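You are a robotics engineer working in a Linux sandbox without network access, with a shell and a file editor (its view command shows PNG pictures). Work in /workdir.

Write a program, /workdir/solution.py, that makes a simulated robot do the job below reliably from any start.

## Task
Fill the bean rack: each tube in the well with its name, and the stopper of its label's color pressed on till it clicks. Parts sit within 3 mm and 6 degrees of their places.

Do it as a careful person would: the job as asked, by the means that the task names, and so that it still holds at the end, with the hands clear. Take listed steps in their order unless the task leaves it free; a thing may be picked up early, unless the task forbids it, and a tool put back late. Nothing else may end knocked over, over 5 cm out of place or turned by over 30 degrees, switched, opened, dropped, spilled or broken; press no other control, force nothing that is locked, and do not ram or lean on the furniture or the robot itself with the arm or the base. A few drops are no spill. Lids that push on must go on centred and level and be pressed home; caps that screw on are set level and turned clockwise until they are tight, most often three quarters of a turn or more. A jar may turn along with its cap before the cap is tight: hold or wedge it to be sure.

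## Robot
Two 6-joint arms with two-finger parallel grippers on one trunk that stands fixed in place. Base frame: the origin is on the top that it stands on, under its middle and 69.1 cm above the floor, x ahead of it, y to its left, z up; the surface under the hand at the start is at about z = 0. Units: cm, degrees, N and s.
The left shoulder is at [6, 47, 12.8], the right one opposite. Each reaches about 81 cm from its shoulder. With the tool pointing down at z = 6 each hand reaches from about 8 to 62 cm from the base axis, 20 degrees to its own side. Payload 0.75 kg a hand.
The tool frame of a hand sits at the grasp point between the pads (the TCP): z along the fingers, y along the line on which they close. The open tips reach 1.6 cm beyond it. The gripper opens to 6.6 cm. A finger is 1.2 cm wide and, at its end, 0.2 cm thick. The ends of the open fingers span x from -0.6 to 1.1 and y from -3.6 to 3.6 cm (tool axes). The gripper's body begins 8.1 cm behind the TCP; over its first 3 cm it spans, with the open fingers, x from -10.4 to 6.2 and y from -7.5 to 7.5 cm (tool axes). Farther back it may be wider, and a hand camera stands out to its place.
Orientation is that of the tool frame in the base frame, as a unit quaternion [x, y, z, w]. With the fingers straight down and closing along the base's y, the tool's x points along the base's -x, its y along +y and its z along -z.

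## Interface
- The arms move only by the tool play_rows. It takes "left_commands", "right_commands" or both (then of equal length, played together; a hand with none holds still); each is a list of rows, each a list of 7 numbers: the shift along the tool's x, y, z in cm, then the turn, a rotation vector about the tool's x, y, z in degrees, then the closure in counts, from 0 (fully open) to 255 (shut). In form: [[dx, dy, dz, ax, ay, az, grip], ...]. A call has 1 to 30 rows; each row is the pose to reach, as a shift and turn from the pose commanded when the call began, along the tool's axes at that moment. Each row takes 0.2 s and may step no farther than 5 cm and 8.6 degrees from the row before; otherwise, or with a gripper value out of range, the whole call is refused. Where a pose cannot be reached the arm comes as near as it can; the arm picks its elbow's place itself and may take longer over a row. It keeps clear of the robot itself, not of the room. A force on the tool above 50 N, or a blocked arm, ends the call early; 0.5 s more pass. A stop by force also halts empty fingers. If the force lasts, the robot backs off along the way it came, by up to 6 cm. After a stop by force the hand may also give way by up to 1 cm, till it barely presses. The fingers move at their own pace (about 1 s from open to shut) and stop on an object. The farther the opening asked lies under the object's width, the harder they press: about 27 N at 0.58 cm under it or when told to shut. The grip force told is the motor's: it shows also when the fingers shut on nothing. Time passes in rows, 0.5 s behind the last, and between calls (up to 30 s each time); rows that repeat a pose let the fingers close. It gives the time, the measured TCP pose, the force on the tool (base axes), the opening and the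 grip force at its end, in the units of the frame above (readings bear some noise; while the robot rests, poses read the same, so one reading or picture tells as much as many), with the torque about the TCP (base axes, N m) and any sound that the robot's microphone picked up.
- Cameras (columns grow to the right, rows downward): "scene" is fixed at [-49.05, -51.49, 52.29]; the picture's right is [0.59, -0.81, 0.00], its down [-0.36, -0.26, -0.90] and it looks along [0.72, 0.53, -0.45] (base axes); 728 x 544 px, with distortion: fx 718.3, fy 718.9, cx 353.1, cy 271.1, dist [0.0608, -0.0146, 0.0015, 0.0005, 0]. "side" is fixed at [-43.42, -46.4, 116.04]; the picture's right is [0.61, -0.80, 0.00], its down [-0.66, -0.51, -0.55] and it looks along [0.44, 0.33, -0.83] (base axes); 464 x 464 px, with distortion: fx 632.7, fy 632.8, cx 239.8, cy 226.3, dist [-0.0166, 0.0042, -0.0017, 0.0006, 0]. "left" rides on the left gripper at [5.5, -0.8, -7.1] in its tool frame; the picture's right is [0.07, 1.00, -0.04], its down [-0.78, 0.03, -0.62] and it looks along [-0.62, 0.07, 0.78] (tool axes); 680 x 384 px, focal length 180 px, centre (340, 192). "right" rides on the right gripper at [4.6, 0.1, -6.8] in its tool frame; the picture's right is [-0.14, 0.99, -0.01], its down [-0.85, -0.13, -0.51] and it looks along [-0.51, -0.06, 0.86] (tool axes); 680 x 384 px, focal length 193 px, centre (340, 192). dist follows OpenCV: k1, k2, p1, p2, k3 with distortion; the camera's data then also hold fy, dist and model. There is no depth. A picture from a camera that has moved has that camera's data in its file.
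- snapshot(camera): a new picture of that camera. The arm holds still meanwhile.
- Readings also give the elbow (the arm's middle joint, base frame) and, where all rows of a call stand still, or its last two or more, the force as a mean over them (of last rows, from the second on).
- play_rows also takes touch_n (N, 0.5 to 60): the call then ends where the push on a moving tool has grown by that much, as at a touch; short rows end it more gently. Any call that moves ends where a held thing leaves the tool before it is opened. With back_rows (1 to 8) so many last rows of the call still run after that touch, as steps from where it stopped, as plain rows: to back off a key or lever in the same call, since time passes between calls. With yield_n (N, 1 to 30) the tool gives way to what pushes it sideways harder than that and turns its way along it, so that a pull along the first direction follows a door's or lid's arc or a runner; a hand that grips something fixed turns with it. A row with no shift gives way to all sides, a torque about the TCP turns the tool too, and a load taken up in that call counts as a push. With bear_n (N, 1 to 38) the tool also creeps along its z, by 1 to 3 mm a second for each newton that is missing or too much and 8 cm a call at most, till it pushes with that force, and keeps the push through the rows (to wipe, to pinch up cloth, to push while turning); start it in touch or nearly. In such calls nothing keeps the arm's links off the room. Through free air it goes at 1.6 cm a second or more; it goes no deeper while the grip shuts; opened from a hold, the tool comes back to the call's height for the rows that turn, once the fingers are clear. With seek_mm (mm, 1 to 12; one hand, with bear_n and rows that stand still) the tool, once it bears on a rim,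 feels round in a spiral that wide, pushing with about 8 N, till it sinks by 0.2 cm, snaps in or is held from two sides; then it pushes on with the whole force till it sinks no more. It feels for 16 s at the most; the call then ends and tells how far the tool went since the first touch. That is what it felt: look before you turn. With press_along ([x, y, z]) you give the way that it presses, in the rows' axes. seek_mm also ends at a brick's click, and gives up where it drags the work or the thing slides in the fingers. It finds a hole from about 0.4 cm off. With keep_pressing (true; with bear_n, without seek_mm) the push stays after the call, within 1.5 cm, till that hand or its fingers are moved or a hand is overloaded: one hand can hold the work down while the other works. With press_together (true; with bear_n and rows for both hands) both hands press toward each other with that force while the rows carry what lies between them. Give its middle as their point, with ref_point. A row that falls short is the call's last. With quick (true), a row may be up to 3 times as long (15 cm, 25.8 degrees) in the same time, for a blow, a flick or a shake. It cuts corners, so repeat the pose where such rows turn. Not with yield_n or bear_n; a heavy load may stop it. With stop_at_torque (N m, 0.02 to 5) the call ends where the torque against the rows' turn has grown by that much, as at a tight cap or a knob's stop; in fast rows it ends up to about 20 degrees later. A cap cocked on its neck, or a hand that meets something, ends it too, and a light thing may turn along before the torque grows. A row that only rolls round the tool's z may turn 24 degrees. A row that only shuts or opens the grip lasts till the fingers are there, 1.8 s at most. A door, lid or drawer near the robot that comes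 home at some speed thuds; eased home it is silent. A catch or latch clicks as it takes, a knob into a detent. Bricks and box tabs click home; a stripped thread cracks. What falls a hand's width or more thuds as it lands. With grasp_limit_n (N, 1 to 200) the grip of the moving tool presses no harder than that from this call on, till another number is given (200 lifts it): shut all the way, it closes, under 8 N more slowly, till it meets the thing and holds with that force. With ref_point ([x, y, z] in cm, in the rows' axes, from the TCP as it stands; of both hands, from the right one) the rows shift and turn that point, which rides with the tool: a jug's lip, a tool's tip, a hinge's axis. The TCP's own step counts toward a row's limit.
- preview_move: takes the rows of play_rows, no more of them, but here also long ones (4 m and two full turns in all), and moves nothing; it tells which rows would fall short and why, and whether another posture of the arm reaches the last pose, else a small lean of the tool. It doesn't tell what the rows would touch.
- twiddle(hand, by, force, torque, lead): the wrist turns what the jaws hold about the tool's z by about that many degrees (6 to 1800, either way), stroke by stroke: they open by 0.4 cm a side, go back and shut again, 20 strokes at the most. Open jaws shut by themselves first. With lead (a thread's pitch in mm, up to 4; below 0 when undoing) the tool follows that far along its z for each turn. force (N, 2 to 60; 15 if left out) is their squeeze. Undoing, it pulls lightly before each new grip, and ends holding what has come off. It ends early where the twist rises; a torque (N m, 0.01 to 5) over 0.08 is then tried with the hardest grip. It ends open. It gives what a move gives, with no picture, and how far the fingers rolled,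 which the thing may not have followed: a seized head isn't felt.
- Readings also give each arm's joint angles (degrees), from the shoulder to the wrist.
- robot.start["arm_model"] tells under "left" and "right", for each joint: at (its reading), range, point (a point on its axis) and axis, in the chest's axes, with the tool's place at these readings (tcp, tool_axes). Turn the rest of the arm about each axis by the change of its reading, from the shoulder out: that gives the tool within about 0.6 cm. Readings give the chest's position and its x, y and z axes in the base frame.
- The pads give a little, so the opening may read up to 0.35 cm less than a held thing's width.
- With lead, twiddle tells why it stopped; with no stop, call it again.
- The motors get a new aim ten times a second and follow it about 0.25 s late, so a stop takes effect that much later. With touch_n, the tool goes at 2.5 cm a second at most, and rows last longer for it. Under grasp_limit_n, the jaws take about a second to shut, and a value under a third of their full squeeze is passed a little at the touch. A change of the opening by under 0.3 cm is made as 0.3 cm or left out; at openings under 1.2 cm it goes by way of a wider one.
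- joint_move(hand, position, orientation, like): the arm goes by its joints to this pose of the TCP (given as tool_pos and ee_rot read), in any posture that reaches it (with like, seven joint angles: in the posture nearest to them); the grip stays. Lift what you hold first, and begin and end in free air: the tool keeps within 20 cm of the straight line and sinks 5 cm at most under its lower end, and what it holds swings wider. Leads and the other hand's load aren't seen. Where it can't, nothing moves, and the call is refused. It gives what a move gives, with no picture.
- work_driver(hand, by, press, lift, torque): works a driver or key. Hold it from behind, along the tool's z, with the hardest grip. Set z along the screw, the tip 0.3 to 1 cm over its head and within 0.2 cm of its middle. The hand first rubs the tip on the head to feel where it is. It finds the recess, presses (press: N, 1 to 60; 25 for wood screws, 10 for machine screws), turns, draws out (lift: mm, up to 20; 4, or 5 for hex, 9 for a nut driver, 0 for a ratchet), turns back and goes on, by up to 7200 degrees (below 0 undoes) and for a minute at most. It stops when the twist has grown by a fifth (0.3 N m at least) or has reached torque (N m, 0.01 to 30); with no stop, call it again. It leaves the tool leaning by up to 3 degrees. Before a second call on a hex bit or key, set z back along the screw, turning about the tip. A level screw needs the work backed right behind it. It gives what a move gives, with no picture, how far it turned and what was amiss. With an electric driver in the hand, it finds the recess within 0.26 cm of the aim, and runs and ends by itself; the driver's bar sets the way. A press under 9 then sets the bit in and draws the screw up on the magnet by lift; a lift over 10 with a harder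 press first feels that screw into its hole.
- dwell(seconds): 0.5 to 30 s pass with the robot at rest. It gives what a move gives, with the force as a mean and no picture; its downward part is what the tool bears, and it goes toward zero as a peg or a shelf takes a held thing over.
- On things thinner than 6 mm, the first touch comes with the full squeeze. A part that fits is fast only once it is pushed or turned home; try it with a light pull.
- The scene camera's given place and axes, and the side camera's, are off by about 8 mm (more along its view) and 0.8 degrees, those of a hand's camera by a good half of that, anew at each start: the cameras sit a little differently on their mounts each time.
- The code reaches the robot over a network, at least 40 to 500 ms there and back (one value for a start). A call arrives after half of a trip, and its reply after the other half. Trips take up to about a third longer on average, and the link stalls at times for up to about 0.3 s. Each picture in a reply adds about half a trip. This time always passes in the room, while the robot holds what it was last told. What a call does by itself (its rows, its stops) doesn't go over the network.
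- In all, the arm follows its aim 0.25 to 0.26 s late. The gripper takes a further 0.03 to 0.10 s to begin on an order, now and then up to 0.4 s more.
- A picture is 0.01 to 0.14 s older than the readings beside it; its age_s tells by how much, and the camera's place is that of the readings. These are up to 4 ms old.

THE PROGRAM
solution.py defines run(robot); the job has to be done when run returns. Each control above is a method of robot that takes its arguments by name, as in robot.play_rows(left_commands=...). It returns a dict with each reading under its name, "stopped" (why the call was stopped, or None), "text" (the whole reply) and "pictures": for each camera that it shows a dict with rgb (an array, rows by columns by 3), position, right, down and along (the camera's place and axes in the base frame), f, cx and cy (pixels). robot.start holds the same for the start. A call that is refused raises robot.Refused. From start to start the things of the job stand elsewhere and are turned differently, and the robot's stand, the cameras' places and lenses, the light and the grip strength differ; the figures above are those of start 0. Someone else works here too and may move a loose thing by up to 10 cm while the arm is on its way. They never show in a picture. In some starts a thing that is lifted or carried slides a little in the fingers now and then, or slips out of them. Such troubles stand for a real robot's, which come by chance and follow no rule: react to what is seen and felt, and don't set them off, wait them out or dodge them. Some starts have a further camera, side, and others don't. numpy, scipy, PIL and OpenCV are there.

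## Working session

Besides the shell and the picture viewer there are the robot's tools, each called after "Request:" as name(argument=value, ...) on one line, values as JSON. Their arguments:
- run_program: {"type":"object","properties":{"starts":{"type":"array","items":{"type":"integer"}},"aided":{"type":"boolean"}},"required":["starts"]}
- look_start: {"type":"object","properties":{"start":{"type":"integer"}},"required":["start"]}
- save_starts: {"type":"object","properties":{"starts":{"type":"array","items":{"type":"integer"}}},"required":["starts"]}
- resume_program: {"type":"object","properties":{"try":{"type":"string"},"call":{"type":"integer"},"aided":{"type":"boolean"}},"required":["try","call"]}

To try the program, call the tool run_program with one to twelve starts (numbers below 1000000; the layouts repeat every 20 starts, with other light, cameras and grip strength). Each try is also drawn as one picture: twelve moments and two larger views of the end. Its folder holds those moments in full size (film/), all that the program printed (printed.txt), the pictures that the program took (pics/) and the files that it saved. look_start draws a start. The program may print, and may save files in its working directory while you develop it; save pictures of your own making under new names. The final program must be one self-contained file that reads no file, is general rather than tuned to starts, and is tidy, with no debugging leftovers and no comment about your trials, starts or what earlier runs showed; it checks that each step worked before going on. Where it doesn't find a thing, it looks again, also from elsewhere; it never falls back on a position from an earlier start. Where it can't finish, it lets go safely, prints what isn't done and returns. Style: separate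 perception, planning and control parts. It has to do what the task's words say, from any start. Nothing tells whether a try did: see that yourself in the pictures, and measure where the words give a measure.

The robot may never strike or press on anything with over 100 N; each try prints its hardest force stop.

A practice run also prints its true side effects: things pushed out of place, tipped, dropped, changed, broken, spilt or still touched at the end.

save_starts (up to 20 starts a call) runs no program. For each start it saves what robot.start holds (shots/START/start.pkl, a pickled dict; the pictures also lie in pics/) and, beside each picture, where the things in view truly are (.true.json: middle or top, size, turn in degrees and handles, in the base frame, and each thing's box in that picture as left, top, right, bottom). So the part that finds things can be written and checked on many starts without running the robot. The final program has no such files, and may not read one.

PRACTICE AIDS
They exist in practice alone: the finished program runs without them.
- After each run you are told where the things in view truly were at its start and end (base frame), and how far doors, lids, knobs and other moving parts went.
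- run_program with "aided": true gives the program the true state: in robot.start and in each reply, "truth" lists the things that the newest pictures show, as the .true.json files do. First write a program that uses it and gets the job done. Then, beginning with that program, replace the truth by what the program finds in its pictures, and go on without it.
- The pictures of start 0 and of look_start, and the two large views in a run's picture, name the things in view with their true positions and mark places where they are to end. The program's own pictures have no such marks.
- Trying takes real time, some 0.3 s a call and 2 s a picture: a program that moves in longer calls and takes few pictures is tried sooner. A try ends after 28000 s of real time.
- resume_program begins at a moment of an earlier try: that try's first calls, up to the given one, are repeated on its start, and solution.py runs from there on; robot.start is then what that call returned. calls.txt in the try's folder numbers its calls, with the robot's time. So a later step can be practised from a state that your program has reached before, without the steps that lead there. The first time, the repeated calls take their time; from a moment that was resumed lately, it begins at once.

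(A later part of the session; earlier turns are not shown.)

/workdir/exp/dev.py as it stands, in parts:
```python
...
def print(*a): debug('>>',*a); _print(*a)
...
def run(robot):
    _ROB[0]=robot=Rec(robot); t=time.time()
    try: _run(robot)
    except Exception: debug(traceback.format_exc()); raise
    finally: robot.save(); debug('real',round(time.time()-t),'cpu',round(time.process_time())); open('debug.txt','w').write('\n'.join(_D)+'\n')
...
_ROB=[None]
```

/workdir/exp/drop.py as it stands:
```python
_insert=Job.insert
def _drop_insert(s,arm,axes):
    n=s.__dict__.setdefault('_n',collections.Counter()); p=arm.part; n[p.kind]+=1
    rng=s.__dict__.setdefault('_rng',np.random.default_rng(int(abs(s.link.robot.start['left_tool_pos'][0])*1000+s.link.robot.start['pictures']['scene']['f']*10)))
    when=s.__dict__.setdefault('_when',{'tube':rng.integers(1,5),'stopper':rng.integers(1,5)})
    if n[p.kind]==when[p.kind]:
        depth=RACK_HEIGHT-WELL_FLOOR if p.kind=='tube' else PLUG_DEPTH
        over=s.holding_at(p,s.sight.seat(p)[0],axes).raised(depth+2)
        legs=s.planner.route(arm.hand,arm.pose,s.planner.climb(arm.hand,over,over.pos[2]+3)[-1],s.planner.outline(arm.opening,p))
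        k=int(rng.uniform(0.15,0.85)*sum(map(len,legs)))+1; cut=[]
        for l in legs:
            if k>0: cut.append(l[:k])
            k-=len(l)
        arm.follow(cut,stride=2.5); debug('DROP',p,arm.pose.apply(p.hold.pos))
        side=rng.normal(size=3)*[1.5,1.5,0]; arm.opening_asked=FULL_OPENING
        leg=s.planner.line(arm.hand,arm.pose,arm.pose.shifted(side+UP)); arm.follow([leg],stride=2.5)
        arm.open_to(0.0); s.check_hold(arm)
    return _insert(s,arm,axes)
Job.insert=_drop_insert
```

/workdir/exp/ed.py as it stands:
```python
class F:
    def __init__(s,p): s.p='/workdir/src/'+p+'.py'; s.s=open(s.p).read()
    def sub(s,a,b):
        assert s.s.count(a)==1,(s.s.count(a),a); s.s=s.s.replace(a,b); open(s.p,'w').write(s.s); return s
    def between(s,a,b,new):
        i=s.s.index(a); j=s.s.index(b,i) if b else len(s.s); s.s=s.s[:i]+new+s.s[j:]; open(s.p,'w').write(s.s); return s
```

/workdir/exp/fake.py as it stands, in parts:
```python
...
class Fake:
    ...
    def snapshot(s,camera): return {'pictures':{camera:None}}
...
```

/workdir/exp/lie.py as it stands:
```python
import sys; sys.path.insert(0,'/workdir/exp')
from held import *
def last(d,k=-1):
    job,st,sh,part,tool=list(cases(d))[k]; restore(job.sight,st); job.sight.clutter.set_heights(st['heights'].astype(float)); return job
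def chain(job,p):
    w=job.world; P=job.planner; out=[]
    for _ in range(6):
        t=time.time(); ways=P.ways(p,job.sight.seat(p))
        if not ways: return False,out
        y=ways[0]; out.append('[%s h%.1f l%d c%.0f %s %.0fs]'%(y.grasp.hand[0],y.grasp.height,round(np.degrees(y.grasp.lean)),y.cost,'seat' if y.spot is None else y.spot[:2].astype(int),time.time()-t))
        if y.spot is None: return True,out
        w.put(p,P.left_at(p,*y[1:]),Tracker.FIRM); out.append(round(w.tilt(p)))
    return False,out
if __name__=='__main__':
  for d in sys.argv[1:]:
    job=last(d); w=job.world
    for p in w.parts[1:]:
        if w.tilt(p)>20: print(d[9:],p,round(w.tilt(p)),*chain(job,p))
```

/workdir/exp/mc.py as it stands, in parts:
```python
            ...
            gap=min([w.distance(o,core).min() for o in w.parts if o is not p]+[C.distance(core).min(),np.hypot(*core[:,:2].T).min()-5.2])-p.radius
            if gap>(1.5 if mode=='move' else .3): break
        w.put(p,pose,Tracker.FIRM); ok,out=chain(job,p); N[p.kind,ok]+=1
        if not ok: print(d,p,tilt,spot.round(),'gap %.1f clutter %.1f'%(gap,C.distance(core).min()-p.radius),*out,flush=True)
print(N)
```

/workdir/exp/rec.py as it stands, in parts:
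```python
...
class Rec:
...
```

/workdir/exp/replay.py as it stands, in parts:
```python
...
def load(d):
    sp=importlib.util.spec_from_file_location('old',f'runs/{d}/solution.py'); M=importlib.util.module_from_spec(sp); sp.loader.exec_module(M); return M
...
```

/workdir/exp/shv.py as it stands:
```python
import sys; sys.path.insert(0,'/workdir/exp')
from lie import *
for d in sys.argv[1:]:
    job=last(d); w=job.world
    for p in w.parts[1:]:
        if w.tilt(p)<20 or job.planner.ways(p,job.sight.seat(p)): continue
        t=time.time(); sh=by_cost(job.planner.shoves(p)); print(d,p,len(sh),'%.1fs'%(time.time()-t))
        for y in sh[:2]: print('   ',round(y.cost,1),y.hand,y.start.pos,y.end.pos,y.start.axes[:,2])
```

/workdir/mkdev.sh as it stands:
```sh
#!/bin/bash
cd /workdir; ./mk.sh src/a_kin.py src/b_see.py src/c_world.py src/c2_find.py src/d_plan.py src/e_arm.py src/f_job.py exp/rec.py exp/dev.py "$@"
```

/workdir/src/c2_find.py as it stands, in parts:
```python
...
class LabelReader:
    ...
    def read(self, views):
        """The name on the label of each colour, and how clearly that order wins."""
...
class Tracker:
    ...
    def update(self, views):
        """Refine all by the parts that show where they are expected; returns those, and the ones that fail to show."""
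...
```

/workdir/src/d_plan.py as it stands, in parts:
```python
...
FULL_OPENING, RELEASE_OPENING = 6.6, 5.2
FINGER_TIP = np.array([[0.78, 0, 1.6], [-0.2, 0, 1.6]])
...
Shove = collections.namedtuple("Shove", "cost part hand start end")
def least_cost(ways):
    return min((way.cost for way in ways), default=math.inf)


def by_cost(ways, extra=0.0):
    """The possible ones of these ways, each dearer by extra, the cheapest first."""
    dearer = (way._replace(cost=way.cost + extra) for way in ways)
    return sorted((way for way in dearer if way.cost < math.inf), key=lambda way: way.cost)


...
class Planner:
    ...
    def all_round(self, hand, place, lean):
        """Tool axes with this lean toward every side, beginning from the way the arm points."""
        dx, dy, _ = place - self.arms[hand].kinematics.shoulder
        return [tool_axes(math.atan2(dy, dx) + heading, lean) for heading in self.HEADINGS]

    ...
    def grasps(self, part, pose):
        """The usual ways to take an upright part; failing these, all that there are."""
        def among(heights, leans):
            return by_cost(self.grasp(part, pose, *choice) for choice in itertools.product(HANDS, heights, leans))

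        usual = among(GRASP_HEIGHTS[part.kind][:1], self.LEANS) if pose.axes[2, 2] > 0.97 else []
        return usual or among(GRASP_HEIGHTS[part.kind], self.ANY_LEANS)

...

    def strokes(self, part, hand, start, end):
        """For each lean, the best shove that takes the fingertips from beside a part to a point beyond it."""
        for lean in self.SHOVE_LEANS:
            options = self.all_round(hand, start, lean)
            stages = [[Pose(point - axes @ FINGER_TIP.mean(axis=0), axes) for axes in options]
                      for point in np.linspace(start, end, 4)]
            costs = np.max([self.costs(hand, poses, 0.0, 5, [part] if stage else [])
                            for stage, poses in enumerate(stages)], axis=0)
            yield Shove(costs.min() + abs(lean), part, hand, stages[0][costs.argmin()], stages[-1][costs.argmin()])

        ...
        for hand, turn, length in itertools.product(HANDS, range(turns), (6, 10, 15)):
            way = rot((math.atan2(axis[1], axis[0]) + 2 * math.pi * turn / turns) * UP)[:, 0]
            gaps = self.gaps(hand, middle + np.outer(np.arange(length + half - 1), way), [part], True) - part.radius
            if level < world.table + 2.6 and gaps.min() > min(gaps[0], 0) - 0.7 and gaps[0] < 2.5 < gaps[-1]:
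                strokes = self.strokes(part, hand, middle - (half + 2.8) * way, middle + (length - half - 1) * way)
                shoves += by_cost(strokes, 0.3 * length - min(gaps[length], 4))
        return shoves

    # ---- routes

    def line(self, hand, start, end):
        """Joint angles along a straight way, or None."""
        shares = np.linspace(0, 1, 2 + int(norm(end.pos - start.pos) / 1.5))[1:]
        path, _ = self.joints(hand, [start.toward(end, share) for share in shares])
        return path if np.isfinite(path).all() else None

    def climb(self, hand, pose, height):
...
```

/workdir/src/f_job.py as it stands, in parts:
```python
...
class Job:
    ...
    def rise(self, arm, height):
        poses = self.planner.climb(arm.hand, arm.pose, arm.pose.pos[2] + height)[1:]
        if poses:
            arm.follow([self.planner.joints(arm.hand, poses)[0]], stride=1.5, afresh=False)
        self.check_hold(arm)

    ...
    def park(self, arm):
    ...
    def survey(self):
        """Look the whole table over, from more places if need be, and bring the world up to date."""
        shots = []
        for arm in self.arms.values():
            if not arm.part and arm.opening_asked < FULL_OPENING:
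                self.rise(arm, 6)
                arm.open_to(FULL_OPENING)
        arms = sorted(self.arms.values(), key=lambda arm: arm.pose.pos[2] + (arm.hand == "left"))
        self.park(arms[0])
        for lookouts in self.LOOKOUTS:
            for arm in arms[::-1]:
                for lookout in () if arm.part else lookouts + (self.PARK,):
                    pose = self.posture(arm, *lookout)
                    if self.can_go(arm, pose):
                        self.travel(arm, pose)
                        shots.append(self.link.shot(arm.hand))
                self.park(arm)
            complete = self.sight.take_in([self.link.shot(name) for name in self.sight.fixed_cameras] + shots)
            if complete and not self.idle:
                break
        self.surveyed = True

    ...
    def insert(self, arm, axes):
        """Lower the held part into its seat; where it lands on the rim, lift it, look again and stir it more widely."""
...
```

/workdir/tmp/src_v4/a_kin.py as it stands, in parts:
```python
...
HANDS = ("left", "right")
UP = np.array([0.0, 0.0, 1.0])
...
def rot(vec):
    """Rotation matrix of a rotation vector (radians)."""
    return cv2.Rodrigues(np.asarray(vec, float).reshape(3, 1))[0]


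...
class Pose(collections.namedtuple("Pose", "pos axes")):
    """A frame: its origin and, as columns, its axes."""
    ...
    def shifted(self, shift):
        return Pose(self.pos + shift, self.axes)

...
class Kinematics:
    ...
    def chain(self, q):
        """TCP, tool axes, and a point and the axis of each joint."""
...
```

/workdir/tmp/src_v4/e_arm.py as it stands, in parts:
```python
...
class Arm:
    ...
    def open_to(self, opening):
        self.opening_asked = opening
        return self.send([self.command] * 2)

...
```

```bash
cd /workdir && python - <<'E'
import pickle
for d,nm in (('013_start22','kenya'),('013_start28','decaf')):
    log=pickle.load(open(f'runs/{d}/log.pkl','rb')); last=None
    for i,(n,k,r) in enumerate(log):
        for t in r.get('truth') or []:
            if nm in t['name'] and t['tilt']>20 and t['centre']!=last: last=t['centre']; print(d,i,n,last,t['tilt'])
E
sed -n '88,100p' runs/013_start22/calls.txt | tr '\n' ' '; sed -n '186,191p' runs/013_start28/calls.txt| tr '\n' ' '
```

```text
013_start22 94 play_rows [32.9, -15.2, 1.2] 90
013_start22 178 play_rows [33.1, -15.4, 1.2] 90
013_start28 157 play_rows [10.0, -5.1, 0.9] 90
013_start28 158 play_rows [6.1, -3.8, 0.9] 90
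88 200.4 s snapshot 89 202.6 s play_rows 90 202.6 s snapshot 91 202.7 s snapshot 92 202.8 s snapshot 93 221.9 s play_rows 94 223.1 s play_rows 95 224.8 s play_rows 96 226.8 s play_rows 97 228.5 s play_rows 98 231.2 s play_rows 99 231.2 s snapshot 100 233.4 s play_rows 186 322.6 s play_rows 187 322.6 s snapshot 188 324.9 s play_rows 189 324.9 s snapshot 190 325.0 s snapshot 191 325.1 s snapshot 
```

```bash
cd /workdir && cat exp/rec.py; sed -n '122,128p' runs/013_start22/calls.txt | tr '\n' ' '; python - <<'E'
s=open('exp/dev.py').read()
s=s.replace("""    _ROB[0]=robot=Rec(robot); t=time.time()
""","""    if not robot.start['pictures']:
        for c in ('scene','side'):
            try: robot.start['pictures'].update(robot.snapshot(camera=c)['pictures'])
            except robot.Refused: pass
    _ROB[0]=robot=Rec(robot); t=time.time()
""")
open('exp/dev.py','w').write(s)
E
./mkdev.sh
```

```text
import pickle, time
class Rec:
    def __init__(s, robot):
        s.r=robot; s.start=robot.start; s.Refused=robot.Refused; s.log=[('start',{},s.strip(robot.start))]
    def strip(s,r):
        r=dict(r); r['pictures']={c:{k:v for k,v in p.items() if k!='rgb'} for c,p in (r.get('pictures') or {}).items()}; return r
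    def __getattr__(s,n):
        def f(**k):
            try: r=getattr(s.r,n)(**k)
            except s.Refused as e:
                s.log.append((n,k,{'refused':str(e)})); raise
            s.log.append((n,k,s.strip(r))); return r
        return f
    def note(s,**k): s.log[-1][2].setdefault('notes',{}).update(k)
    def save(s): pickle.dump(s.log,open('log.pkl','wb'))
122 268.1 s play_rows 123 268.1 s snapshot 124 270.4 s play_rows 125 270.4 s snapshot 126 270.5 s snapshot 127 270.6 s snapshot 128 305.9 s play_rows 2392 solution.py
```

Request:
resume_program(try="013_start28", call=188, aided=true)

```text
start 28: the program ran to its end; ended at 1246 s after 504 calls; force stops 0; side effects: none; picture: runs/019_start28/film.png
truly, at the start (base frame, cm): kenya bean tube middle [50.5, -30.8, 3.5], turned 46.0 degrees; java bean tube middle [20.0, -5.2, 3.5], turned -39.0 degrees; decaf bean tube middle [35.9, 21.9, 3.5], turned -41.0 degrees; peru bean tube middle [26.8, -23.8, 3.5], turned -126.0 degrees; red stopper middle [41.3, -5.6, 0.4], turned 51.0 degrees; blue stopper middle [26.8, -37.8, 0.4], turned 163.0 degrees; yellow stopper middle [17.4, 14.6, 0.4], turned 86.0 degrees; green stopper middle [31.9, 29.0, 0.4], turned -59.0 degrees; coffee tin middle [40.0, -20.9, 4.3], turned -117.0 degrees; bean rack middle [30.5, -3.3, 0.8], turned -86.0 degrees; dish soap middle [61.9, -20.5, 10.5], turned 7.0 degrees; scrap tray middle [30.9, 42.0, 0.4], turned -116.0 degrees; cracked seal middle [30.3, 51.6, 0.2], turned 138.0 degrees
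truly, at the end (base frame, cm): kenya bean tube middle [31.2, 5.2, 4.1], turned -166.0 degrees; java bean tube middle [31.6, -0.4, 4.1], turned -34.0 degrees; decaf bean tube middle [32.0, -6.1, 4.1], turned -30.0 degrees; peru bean tube middle [32.5, -11.5, 4.1], turned 179.0 degrees; red stopper middle [31.2, 5.2, 8.7], turned 30.0 degrees; blue stopper middle [31.6, -0.4, 8.7], turned -134.0 degrees; yellow stopper middle [32.0, -6.1, 8.7], turned 79.0 degrees; green stopper middle [32.5, -11.5, 8.7], turned 160.0 degrees; scrap tray middle [30.9, 42.0, 0.4], turned -116.0 degrees; cracked seal middle [30.3, 51.6, 0.2], turned 138.0 degrees; red seal middle [21.8, 55.7, 0.2], turned 66.0 degrees; coffee tin middle [40.0, -20.9, 4.3], turned -117.0 degrees; tap leaflet middle [51.6, 66.4, 13.2], turned -96.0 degrees; drip nozzle middle [30.8, -74.3, 4.5], turned 134.0 degrees; valve block middle [30.8, -74.3, 2.9], turned -46.0 degrees
The bean rack is filled.
```

Request:
resume_program(try="013_start22", call=124, aided=true)

```text
start 22: the program ran to its end; ended at 1083 s after 465 calls; force stops 0; side effects: none; picture: runs/020_start22/film.png
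truly, at the start (base frame, cm): kenya bean tube middle [50.2, -9.2, 3.5], turned 13.0 degrees; java bean tube middle [36.4, -0.6, 3.5], turned -106.0 degrees; decaf bean tube middle [23.2, 31.3, 3.5], turned -158.0 degrees; peru bean tube middle [8.4, -2.4, 3.5], turned -87.0 degrees; red stopper middle [31.5, -32.2, 0.5], turned -53.0 degrees; blue stopper middle [15.4, 16.5, 0.5], turned 136.0 degrees; yellow stopper middle [21.4, -22.8, 0.5], turned -144.0 degrees; green stopper middle [13.1, -8.4, 0.5], turned 89.0 degrees; bean rack middle [26.6, -1.3, 0.9], turned -90.0 degrees; white pail middle [44.8, 21.7, 7.2], turned -82.0 degrees; coffee tin middle [60.3, 3.6, 4.4], turned -41.0 degrees; dish soap middle [57.3, -22.1, 10.7], turned 172.0 degrees; scrap tray middle [32.0, 42.8, 0.6], turned -63.0 degrees
truly, at the end (base frame, cm): kenya bean tube middle [28.1, 8.1, 4.1], turned 105.0 degrees; java bean tube middle [28.0, 1.8, 4.1], turned -142.0 degrees; decaf bean tube middle [28.0, -4.4, 4.1], turned 73.0 degrees; peru bean tube middle [28.1, -10.6, 4.1], turned -175.0 degrees; red stopper middle [28.1, 8.1, 8.6], turned -31.0 degrees; blue stopper middle [28.0, 1.8, 8.6], turned 114.0 degrees; yellow stopper middle [28.0, -4.4, 8.6], turned -48.0 degrees; green stopper middle [28.1, -10.6, 8.6], turned 97.0 degrees; scrap tray middle [32.0, 42.8, 0.6], turned -63.0 degrees; red seal middle [20.0, 51.5, 0.4], turned 77.0 degrees; cracked seal middle [35.8, 58.0, 0.4], turned 56.0 degrees; white pail middle [44.8, 21.7, 7.2], turned -82.0 degrees; drip nozzle middle [25.5, -67.5, 2.9], turned 123.0 degrees; tap leaflet middle [47.6, 64.4, 12.5], turned -84.0 degrees; valve block middle [25.5, -67.5, 1.2], turned -57.0 degrees; dish soap middle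 [57.3, -22.1, 10.7], turned 172.0 degrees
The bean rack is filled.
```

```bash
cd /workdir && for d in 019_start28 020_start22; do grep -B3 -A26 "^shove" runs/$d/debug.txt | grep -vE "find|labels|tipped" | cut -c1-170; echo; done
```

```text
   ! snap None
   press 27 [-0.05  0.02 -0.19] [ 1.86 -2.83 33.14]
   look 162 stopper 30/32 [-0.24 -0.01 -0.04] tilt 1|0 
shove yellow tube right 1.1 [10.23  2.79  1.25] [ 6.74 -4.19  1.25] [-0.55 -0.11 -0.83]
   look 167 
   odd yellow tube err [-0.12, -0.11, -0.02] tilt 90 ([3.1, -8.4, 0.9], 90)
   odd yellow tube err [-0.14, -0.12, -0.03] tilt 90 ([3.1, -8.4, 0.9], 90)
shove yellow tube right 4.5 [  0.16 -15.08   1.31] [ 8.8  -0.67  1.31] [-0.75  0.24 -0.62]
   left? yellow tube [0.6] [1.] False
   look 236 
   odd yellow tube err [-0.09, -0.02, 0.04] tilt 90 ([7.9, 4.5, 0.9], 90)
   odd yellow tube err [-0.09, -0.0, 0.06] tilt 90 ([7.9, 4.5, 0.9], 90)
yellow tube left cost 21.8 grasp 2.5 -105 lean -15 [28.   16.   -0.68] t 892.1
   look 303 
   look 305 tube 28/28 [-0.22 -0.13  0.05] tilt 90|90 
   look 308 
   grip -0.11 [ 0.04  0.1  -0.07]
   look 311 tube 22/22 [-0.21 -0.12  0.04] tilt 90|91 
   look 314 tube 22/22 [-0.28 -0.06  0.12] tilt 90|90 
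   lower -0.3 0.05 [-2.8  3.   8.9]
   look 320 tube 28/28 [-0.35 -0.07  0.05] tilt 90|90 
   odd yellow tube err [-0.2, 0.0, 0.02] tilt 90 ([28.5, 16.1, 0.9], 90)
yellow tube left cost 12.2 grasp 6.7 62 lean 62 [16.    2.   -0.66] t 992.6
   look 353 
   look 355 tube 28/28 [-0.32 -0.09  0.03] tilt 90|90 

   ! snap None
   press 24 [ 0.04 -0.   -0.18] [-2.05  6.66 24.93]
   look 218 stopper 31/32 [0.43 0.35 0.07] tilt 0|0 
shove red tube right -0.0 [ 29.72 -20.64   1.71] [ 34.63 -14.57   1.71] [-0.31  0.15 -0.94]
   look 223 
   odd red tube err [0.09, 0.22, 0.05] tilt 90 ([35.9, -10.3, 1.2], 90)
   odd red tube err [0.1, 0.23, 0.07] tilt 90 ([35.9, -10.3, 1.2], 90)
red tube left cost 11.2 grasp 6.7 52 lean 52 [14.   -4.   -0.45] t 758.6
   look 290 
   look 292 tube 26/28 [0.53 0.57 0.17] tilt 90|90 
   look 296 tube 26/28 [0.54 0.56 0.17] tilt 90|90 
   grip -0.08 [ 0.21 -0.02  0.18]
   look 299 tube 20/25 [0.64 0.57 0.27] tilt 89|90 
   look 305 tube 20/24 [0.54 0.37 0.18] tilt 1|2 
   lower -0.3 0.12 [ 1.5 -1.2  6.2]
   look 311 tube 47/56 [0.55 0.24 0.12] tilt 0|0 
red tube left cost 0.3 grasp 6.7 0 lean 0 None t 929.4
   look 374 
```

```bash
cd /workdir && export OPENBLAS_NUM_THREADS=1; python - <<'E'
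import sys; sys.path.insert(0,'exp')
from ed import F
f=F('d_plan')
f.between('''    def strokes(self''','''    # ---- routes''','''    def strokes(self, part, start, end):
        """For each hand and lean, the best shove that takes the fingertips from beside a part to a point beyond."""
        for hand, lean in itertools.product(HANDS, self.SHOVE_LEANS):
            options = self.all_round(hand, start, lean)
            stages = [[Pose(point - axes @ FINGER_TIP.mean(axis=0), axes) for axes in options]
                      for point in np.linspace(start, end, 4)]
            costs = np.max([self.costs(hand, poses, 0.0, 5, [part] if stage else [])
                            for stage, poses in enumerate(stages)], axis=0)
            yield Shove(costs.min() + abs(lean), part, hand, stages[0][costs.argmin()], stages[-1][costs.argmin()])

    def shoves(self, part):
        """Shoves that slide a cramped part past what is near, out into the open; a lying tube goes lengthwise."""
        world, pose = self.world, self.world.pose(part)
        *place, level = world.point(part, part.height / 2 * UP)
        if level > world.table + 2.6:
            return
        half, turns = (part.height / 2, 2) if part.kind == "tube" else (part.radius, 12)
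        middle, heading = np.r_[place, world.table + 0.8], math.atan2(pose.axes[1, 2], pose.axes[0, 2])
        for turn, length in itertools.product(range(turns), (6, 10, 15)):
            way = rot((heading + 2 * math.pi * turn / turns) * UP)[:, 0]
            track = middle + np.outer(np.arange(length + half - 1), way)
            gaps = np.min([self.gaps(hand, track, [part], alone=True) for hand in HANDS], axis=0) - part.radius
            if gaps.min() > min(gaps[0], 0) - 0.7 and gaps[0] < 3.5 < gaps[-1] + 1:
                strokes = by_cost(self.strokes(part, middle - (half + 2.8) * way, middle + (length - half - 1) * way))
                onward = least_cost(self.grasps(part, pose.shifted(length * way))) if strokes else math.inf
                yield from by_cost(strokes, 0.3 * length + min(onward, 20))

''')
f=F('f_job')
f.between('''        shots = []
        for arm in self.arms.values():
            if not arm.part and arm.opening_asked''','''        for lookouts in self.LOOKOUTS''','''        shots, arms = [], sorted(self.arms.values(), key=lambda arm: arm.pose.pos[2] + (arm.hand == "left"))
        narrowed = [arm for arm in arms if not arm.part and arm.opening_asked < FULL_OPENING]
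        for arm in narrowed:
            self.rise(arm, 6)
        self.park(arms[0])
        for arm in narrowed:
            arm.open_to(FULL_OPENING)
''')
s=open('exp/mc.py').read()
s=s.replace("ok,out=chain(job,p); N[p.kind,ok]+=1","ok,out=chain(job,p)\n        if not ok and not out:\n            t=time.time(); sh=by_cost(job.planner.shoves(p)); out=['shove',sh and round(sh[0].cost),'%.0fs'%(time.time()-t)]\n        N[p.kind,ok]+=1").replace("(1.5 if mode=='move' else .3)","(1.5 if mode=='move' else 0) and (mode!='near' or gap<1.5)")
open('exp/mc.py','w').write(s)
E
./mkdev.sh;  timeout 400 python exp/shv.py 013_start22 013_start28; (timeout 500 python exp/mc.py near 012_start22 012_start23 012_start24 012_start26 012_start27 > tmp/v0.txt 2>&1 & timeout 500 python exp/mc.py near 012_start30 012_start31 012_start34 012_start35 012_start36 > tmp/v1.txt 2>&1; wait); cat tmp/v0.txt tmp/v1.txt
```

```text
2395 solution.py
013_start22 red tube 35 1.8s
    4.4 right [ 29.78 -21.11   1.65] [ 34.63 -15.     1.65] [-0.26  0.23 -0.94]
    4.7 right [ 30.01 -21.31   1.41] [ 34.86 -15.21   1.41] [-0.42  0.37 -0.83]
013_start28 yellow tube 24 1.8s
    9.6 right [  3.54 -10.56   1.2 ] [ 9.09 -0.15  1.2 ] [-0.51  0.23 -0.83]
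    10.1 right [  3.2  -10.4    1.48] [8.74 0.01 1.48] [-0.56  0.26 -0.79]
012_start22 blue tube 90 [35.  2. -1.] gap 0.5 clutter 7.7 shove 27 1s
012_start22 red tube 90 [41. -2. -1.] gap 0.8 clutter 8.5 shove 18 1s
012_start22 blue stopper 90 [19. 10. -1.] gap 0.1 clutter 15.1 shove 4 5s
012_start23 blue tube 90 [30. -2. -0.] gap 0.0 clutter 3.2 shove [] 0s
012_start23 yellow tube 90 [26. 17. -0.] gap 0.2 clutter 8.6 shove 7 0s
012_start23 blue stopper 90 [45. 10. -0.] gap 0.1 clutter 0.1 shove 7 4s
012_start23 green stopper 90 [32.  5. -0.] gap 0.2 clutter 0.2 shove [] 2s
012_start24 red tube 90 [23. 12. -1.] gap 0.4 clutter 21.4 shove 6 1s
012_start24 red stopper 90 [35. 18. -1.] gap 0.3 clutter 17.5 shove 4 5s
012_start26 red tube 90 [20.  8. -1.] gap 0.8 clutter 30.2 shove 4 2s
012_start26 green tube 90 [37.  3. -1.] gap 0.3 clutter 25.8 shove 7 1s
012_start26 blue stopper 53 [38. -1. -1.] gap 0.5 clutter 30.4 shove 9 5s
012_start26 red stopper 53 [37. 19. -1.] gap 0.2 clutter 16.8 shove 4 4s
Counter({('stopper', True): 14, ('tube', True): 13, ('tube', False): 7, ('stopper', False): 6})
012_start30 blue tube 90 [ 39. -16.  -0.] gap 0.3 clutter 5.2 shove 10 1s
012_start30 yellow tube 90 [27. -0. -0.] gap 1.1 clutter 16.2 shove 6 0s
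012_start30 red tube 90 [ 20. -25.  -0.] gap 0.0 clutter 1.4 shove [] 0s
012_start30 red stopper 53 [42. -6. -0.] gap 0.2 clutter 18.2 shove 8 3s
012_start34 red stopper 90 [27. 14. -1.] gap 1.3 clutter 19.9 shove 5 5s
012_start35 green tube 90 [19. -4. -0.] gap 0.3 clutter 17.7 shove 11 1s
012_start36 blue stopper 90 [37. -2. -1.] gap 0.0 clutter 24.9 shove 19 4s
012_start36 green stopper 90 [24. -7. -1.] gap 0.5 clutter 28.2 shove 6 5s
Counter({('tube', True): 16, ('stopper', True): 16, ('tube', False): 4, ('stopper', False): 4})
```

```bash
cd /workdir && ./mkdev.sh exp/drop.py
```

```text
2416 solution.py
```

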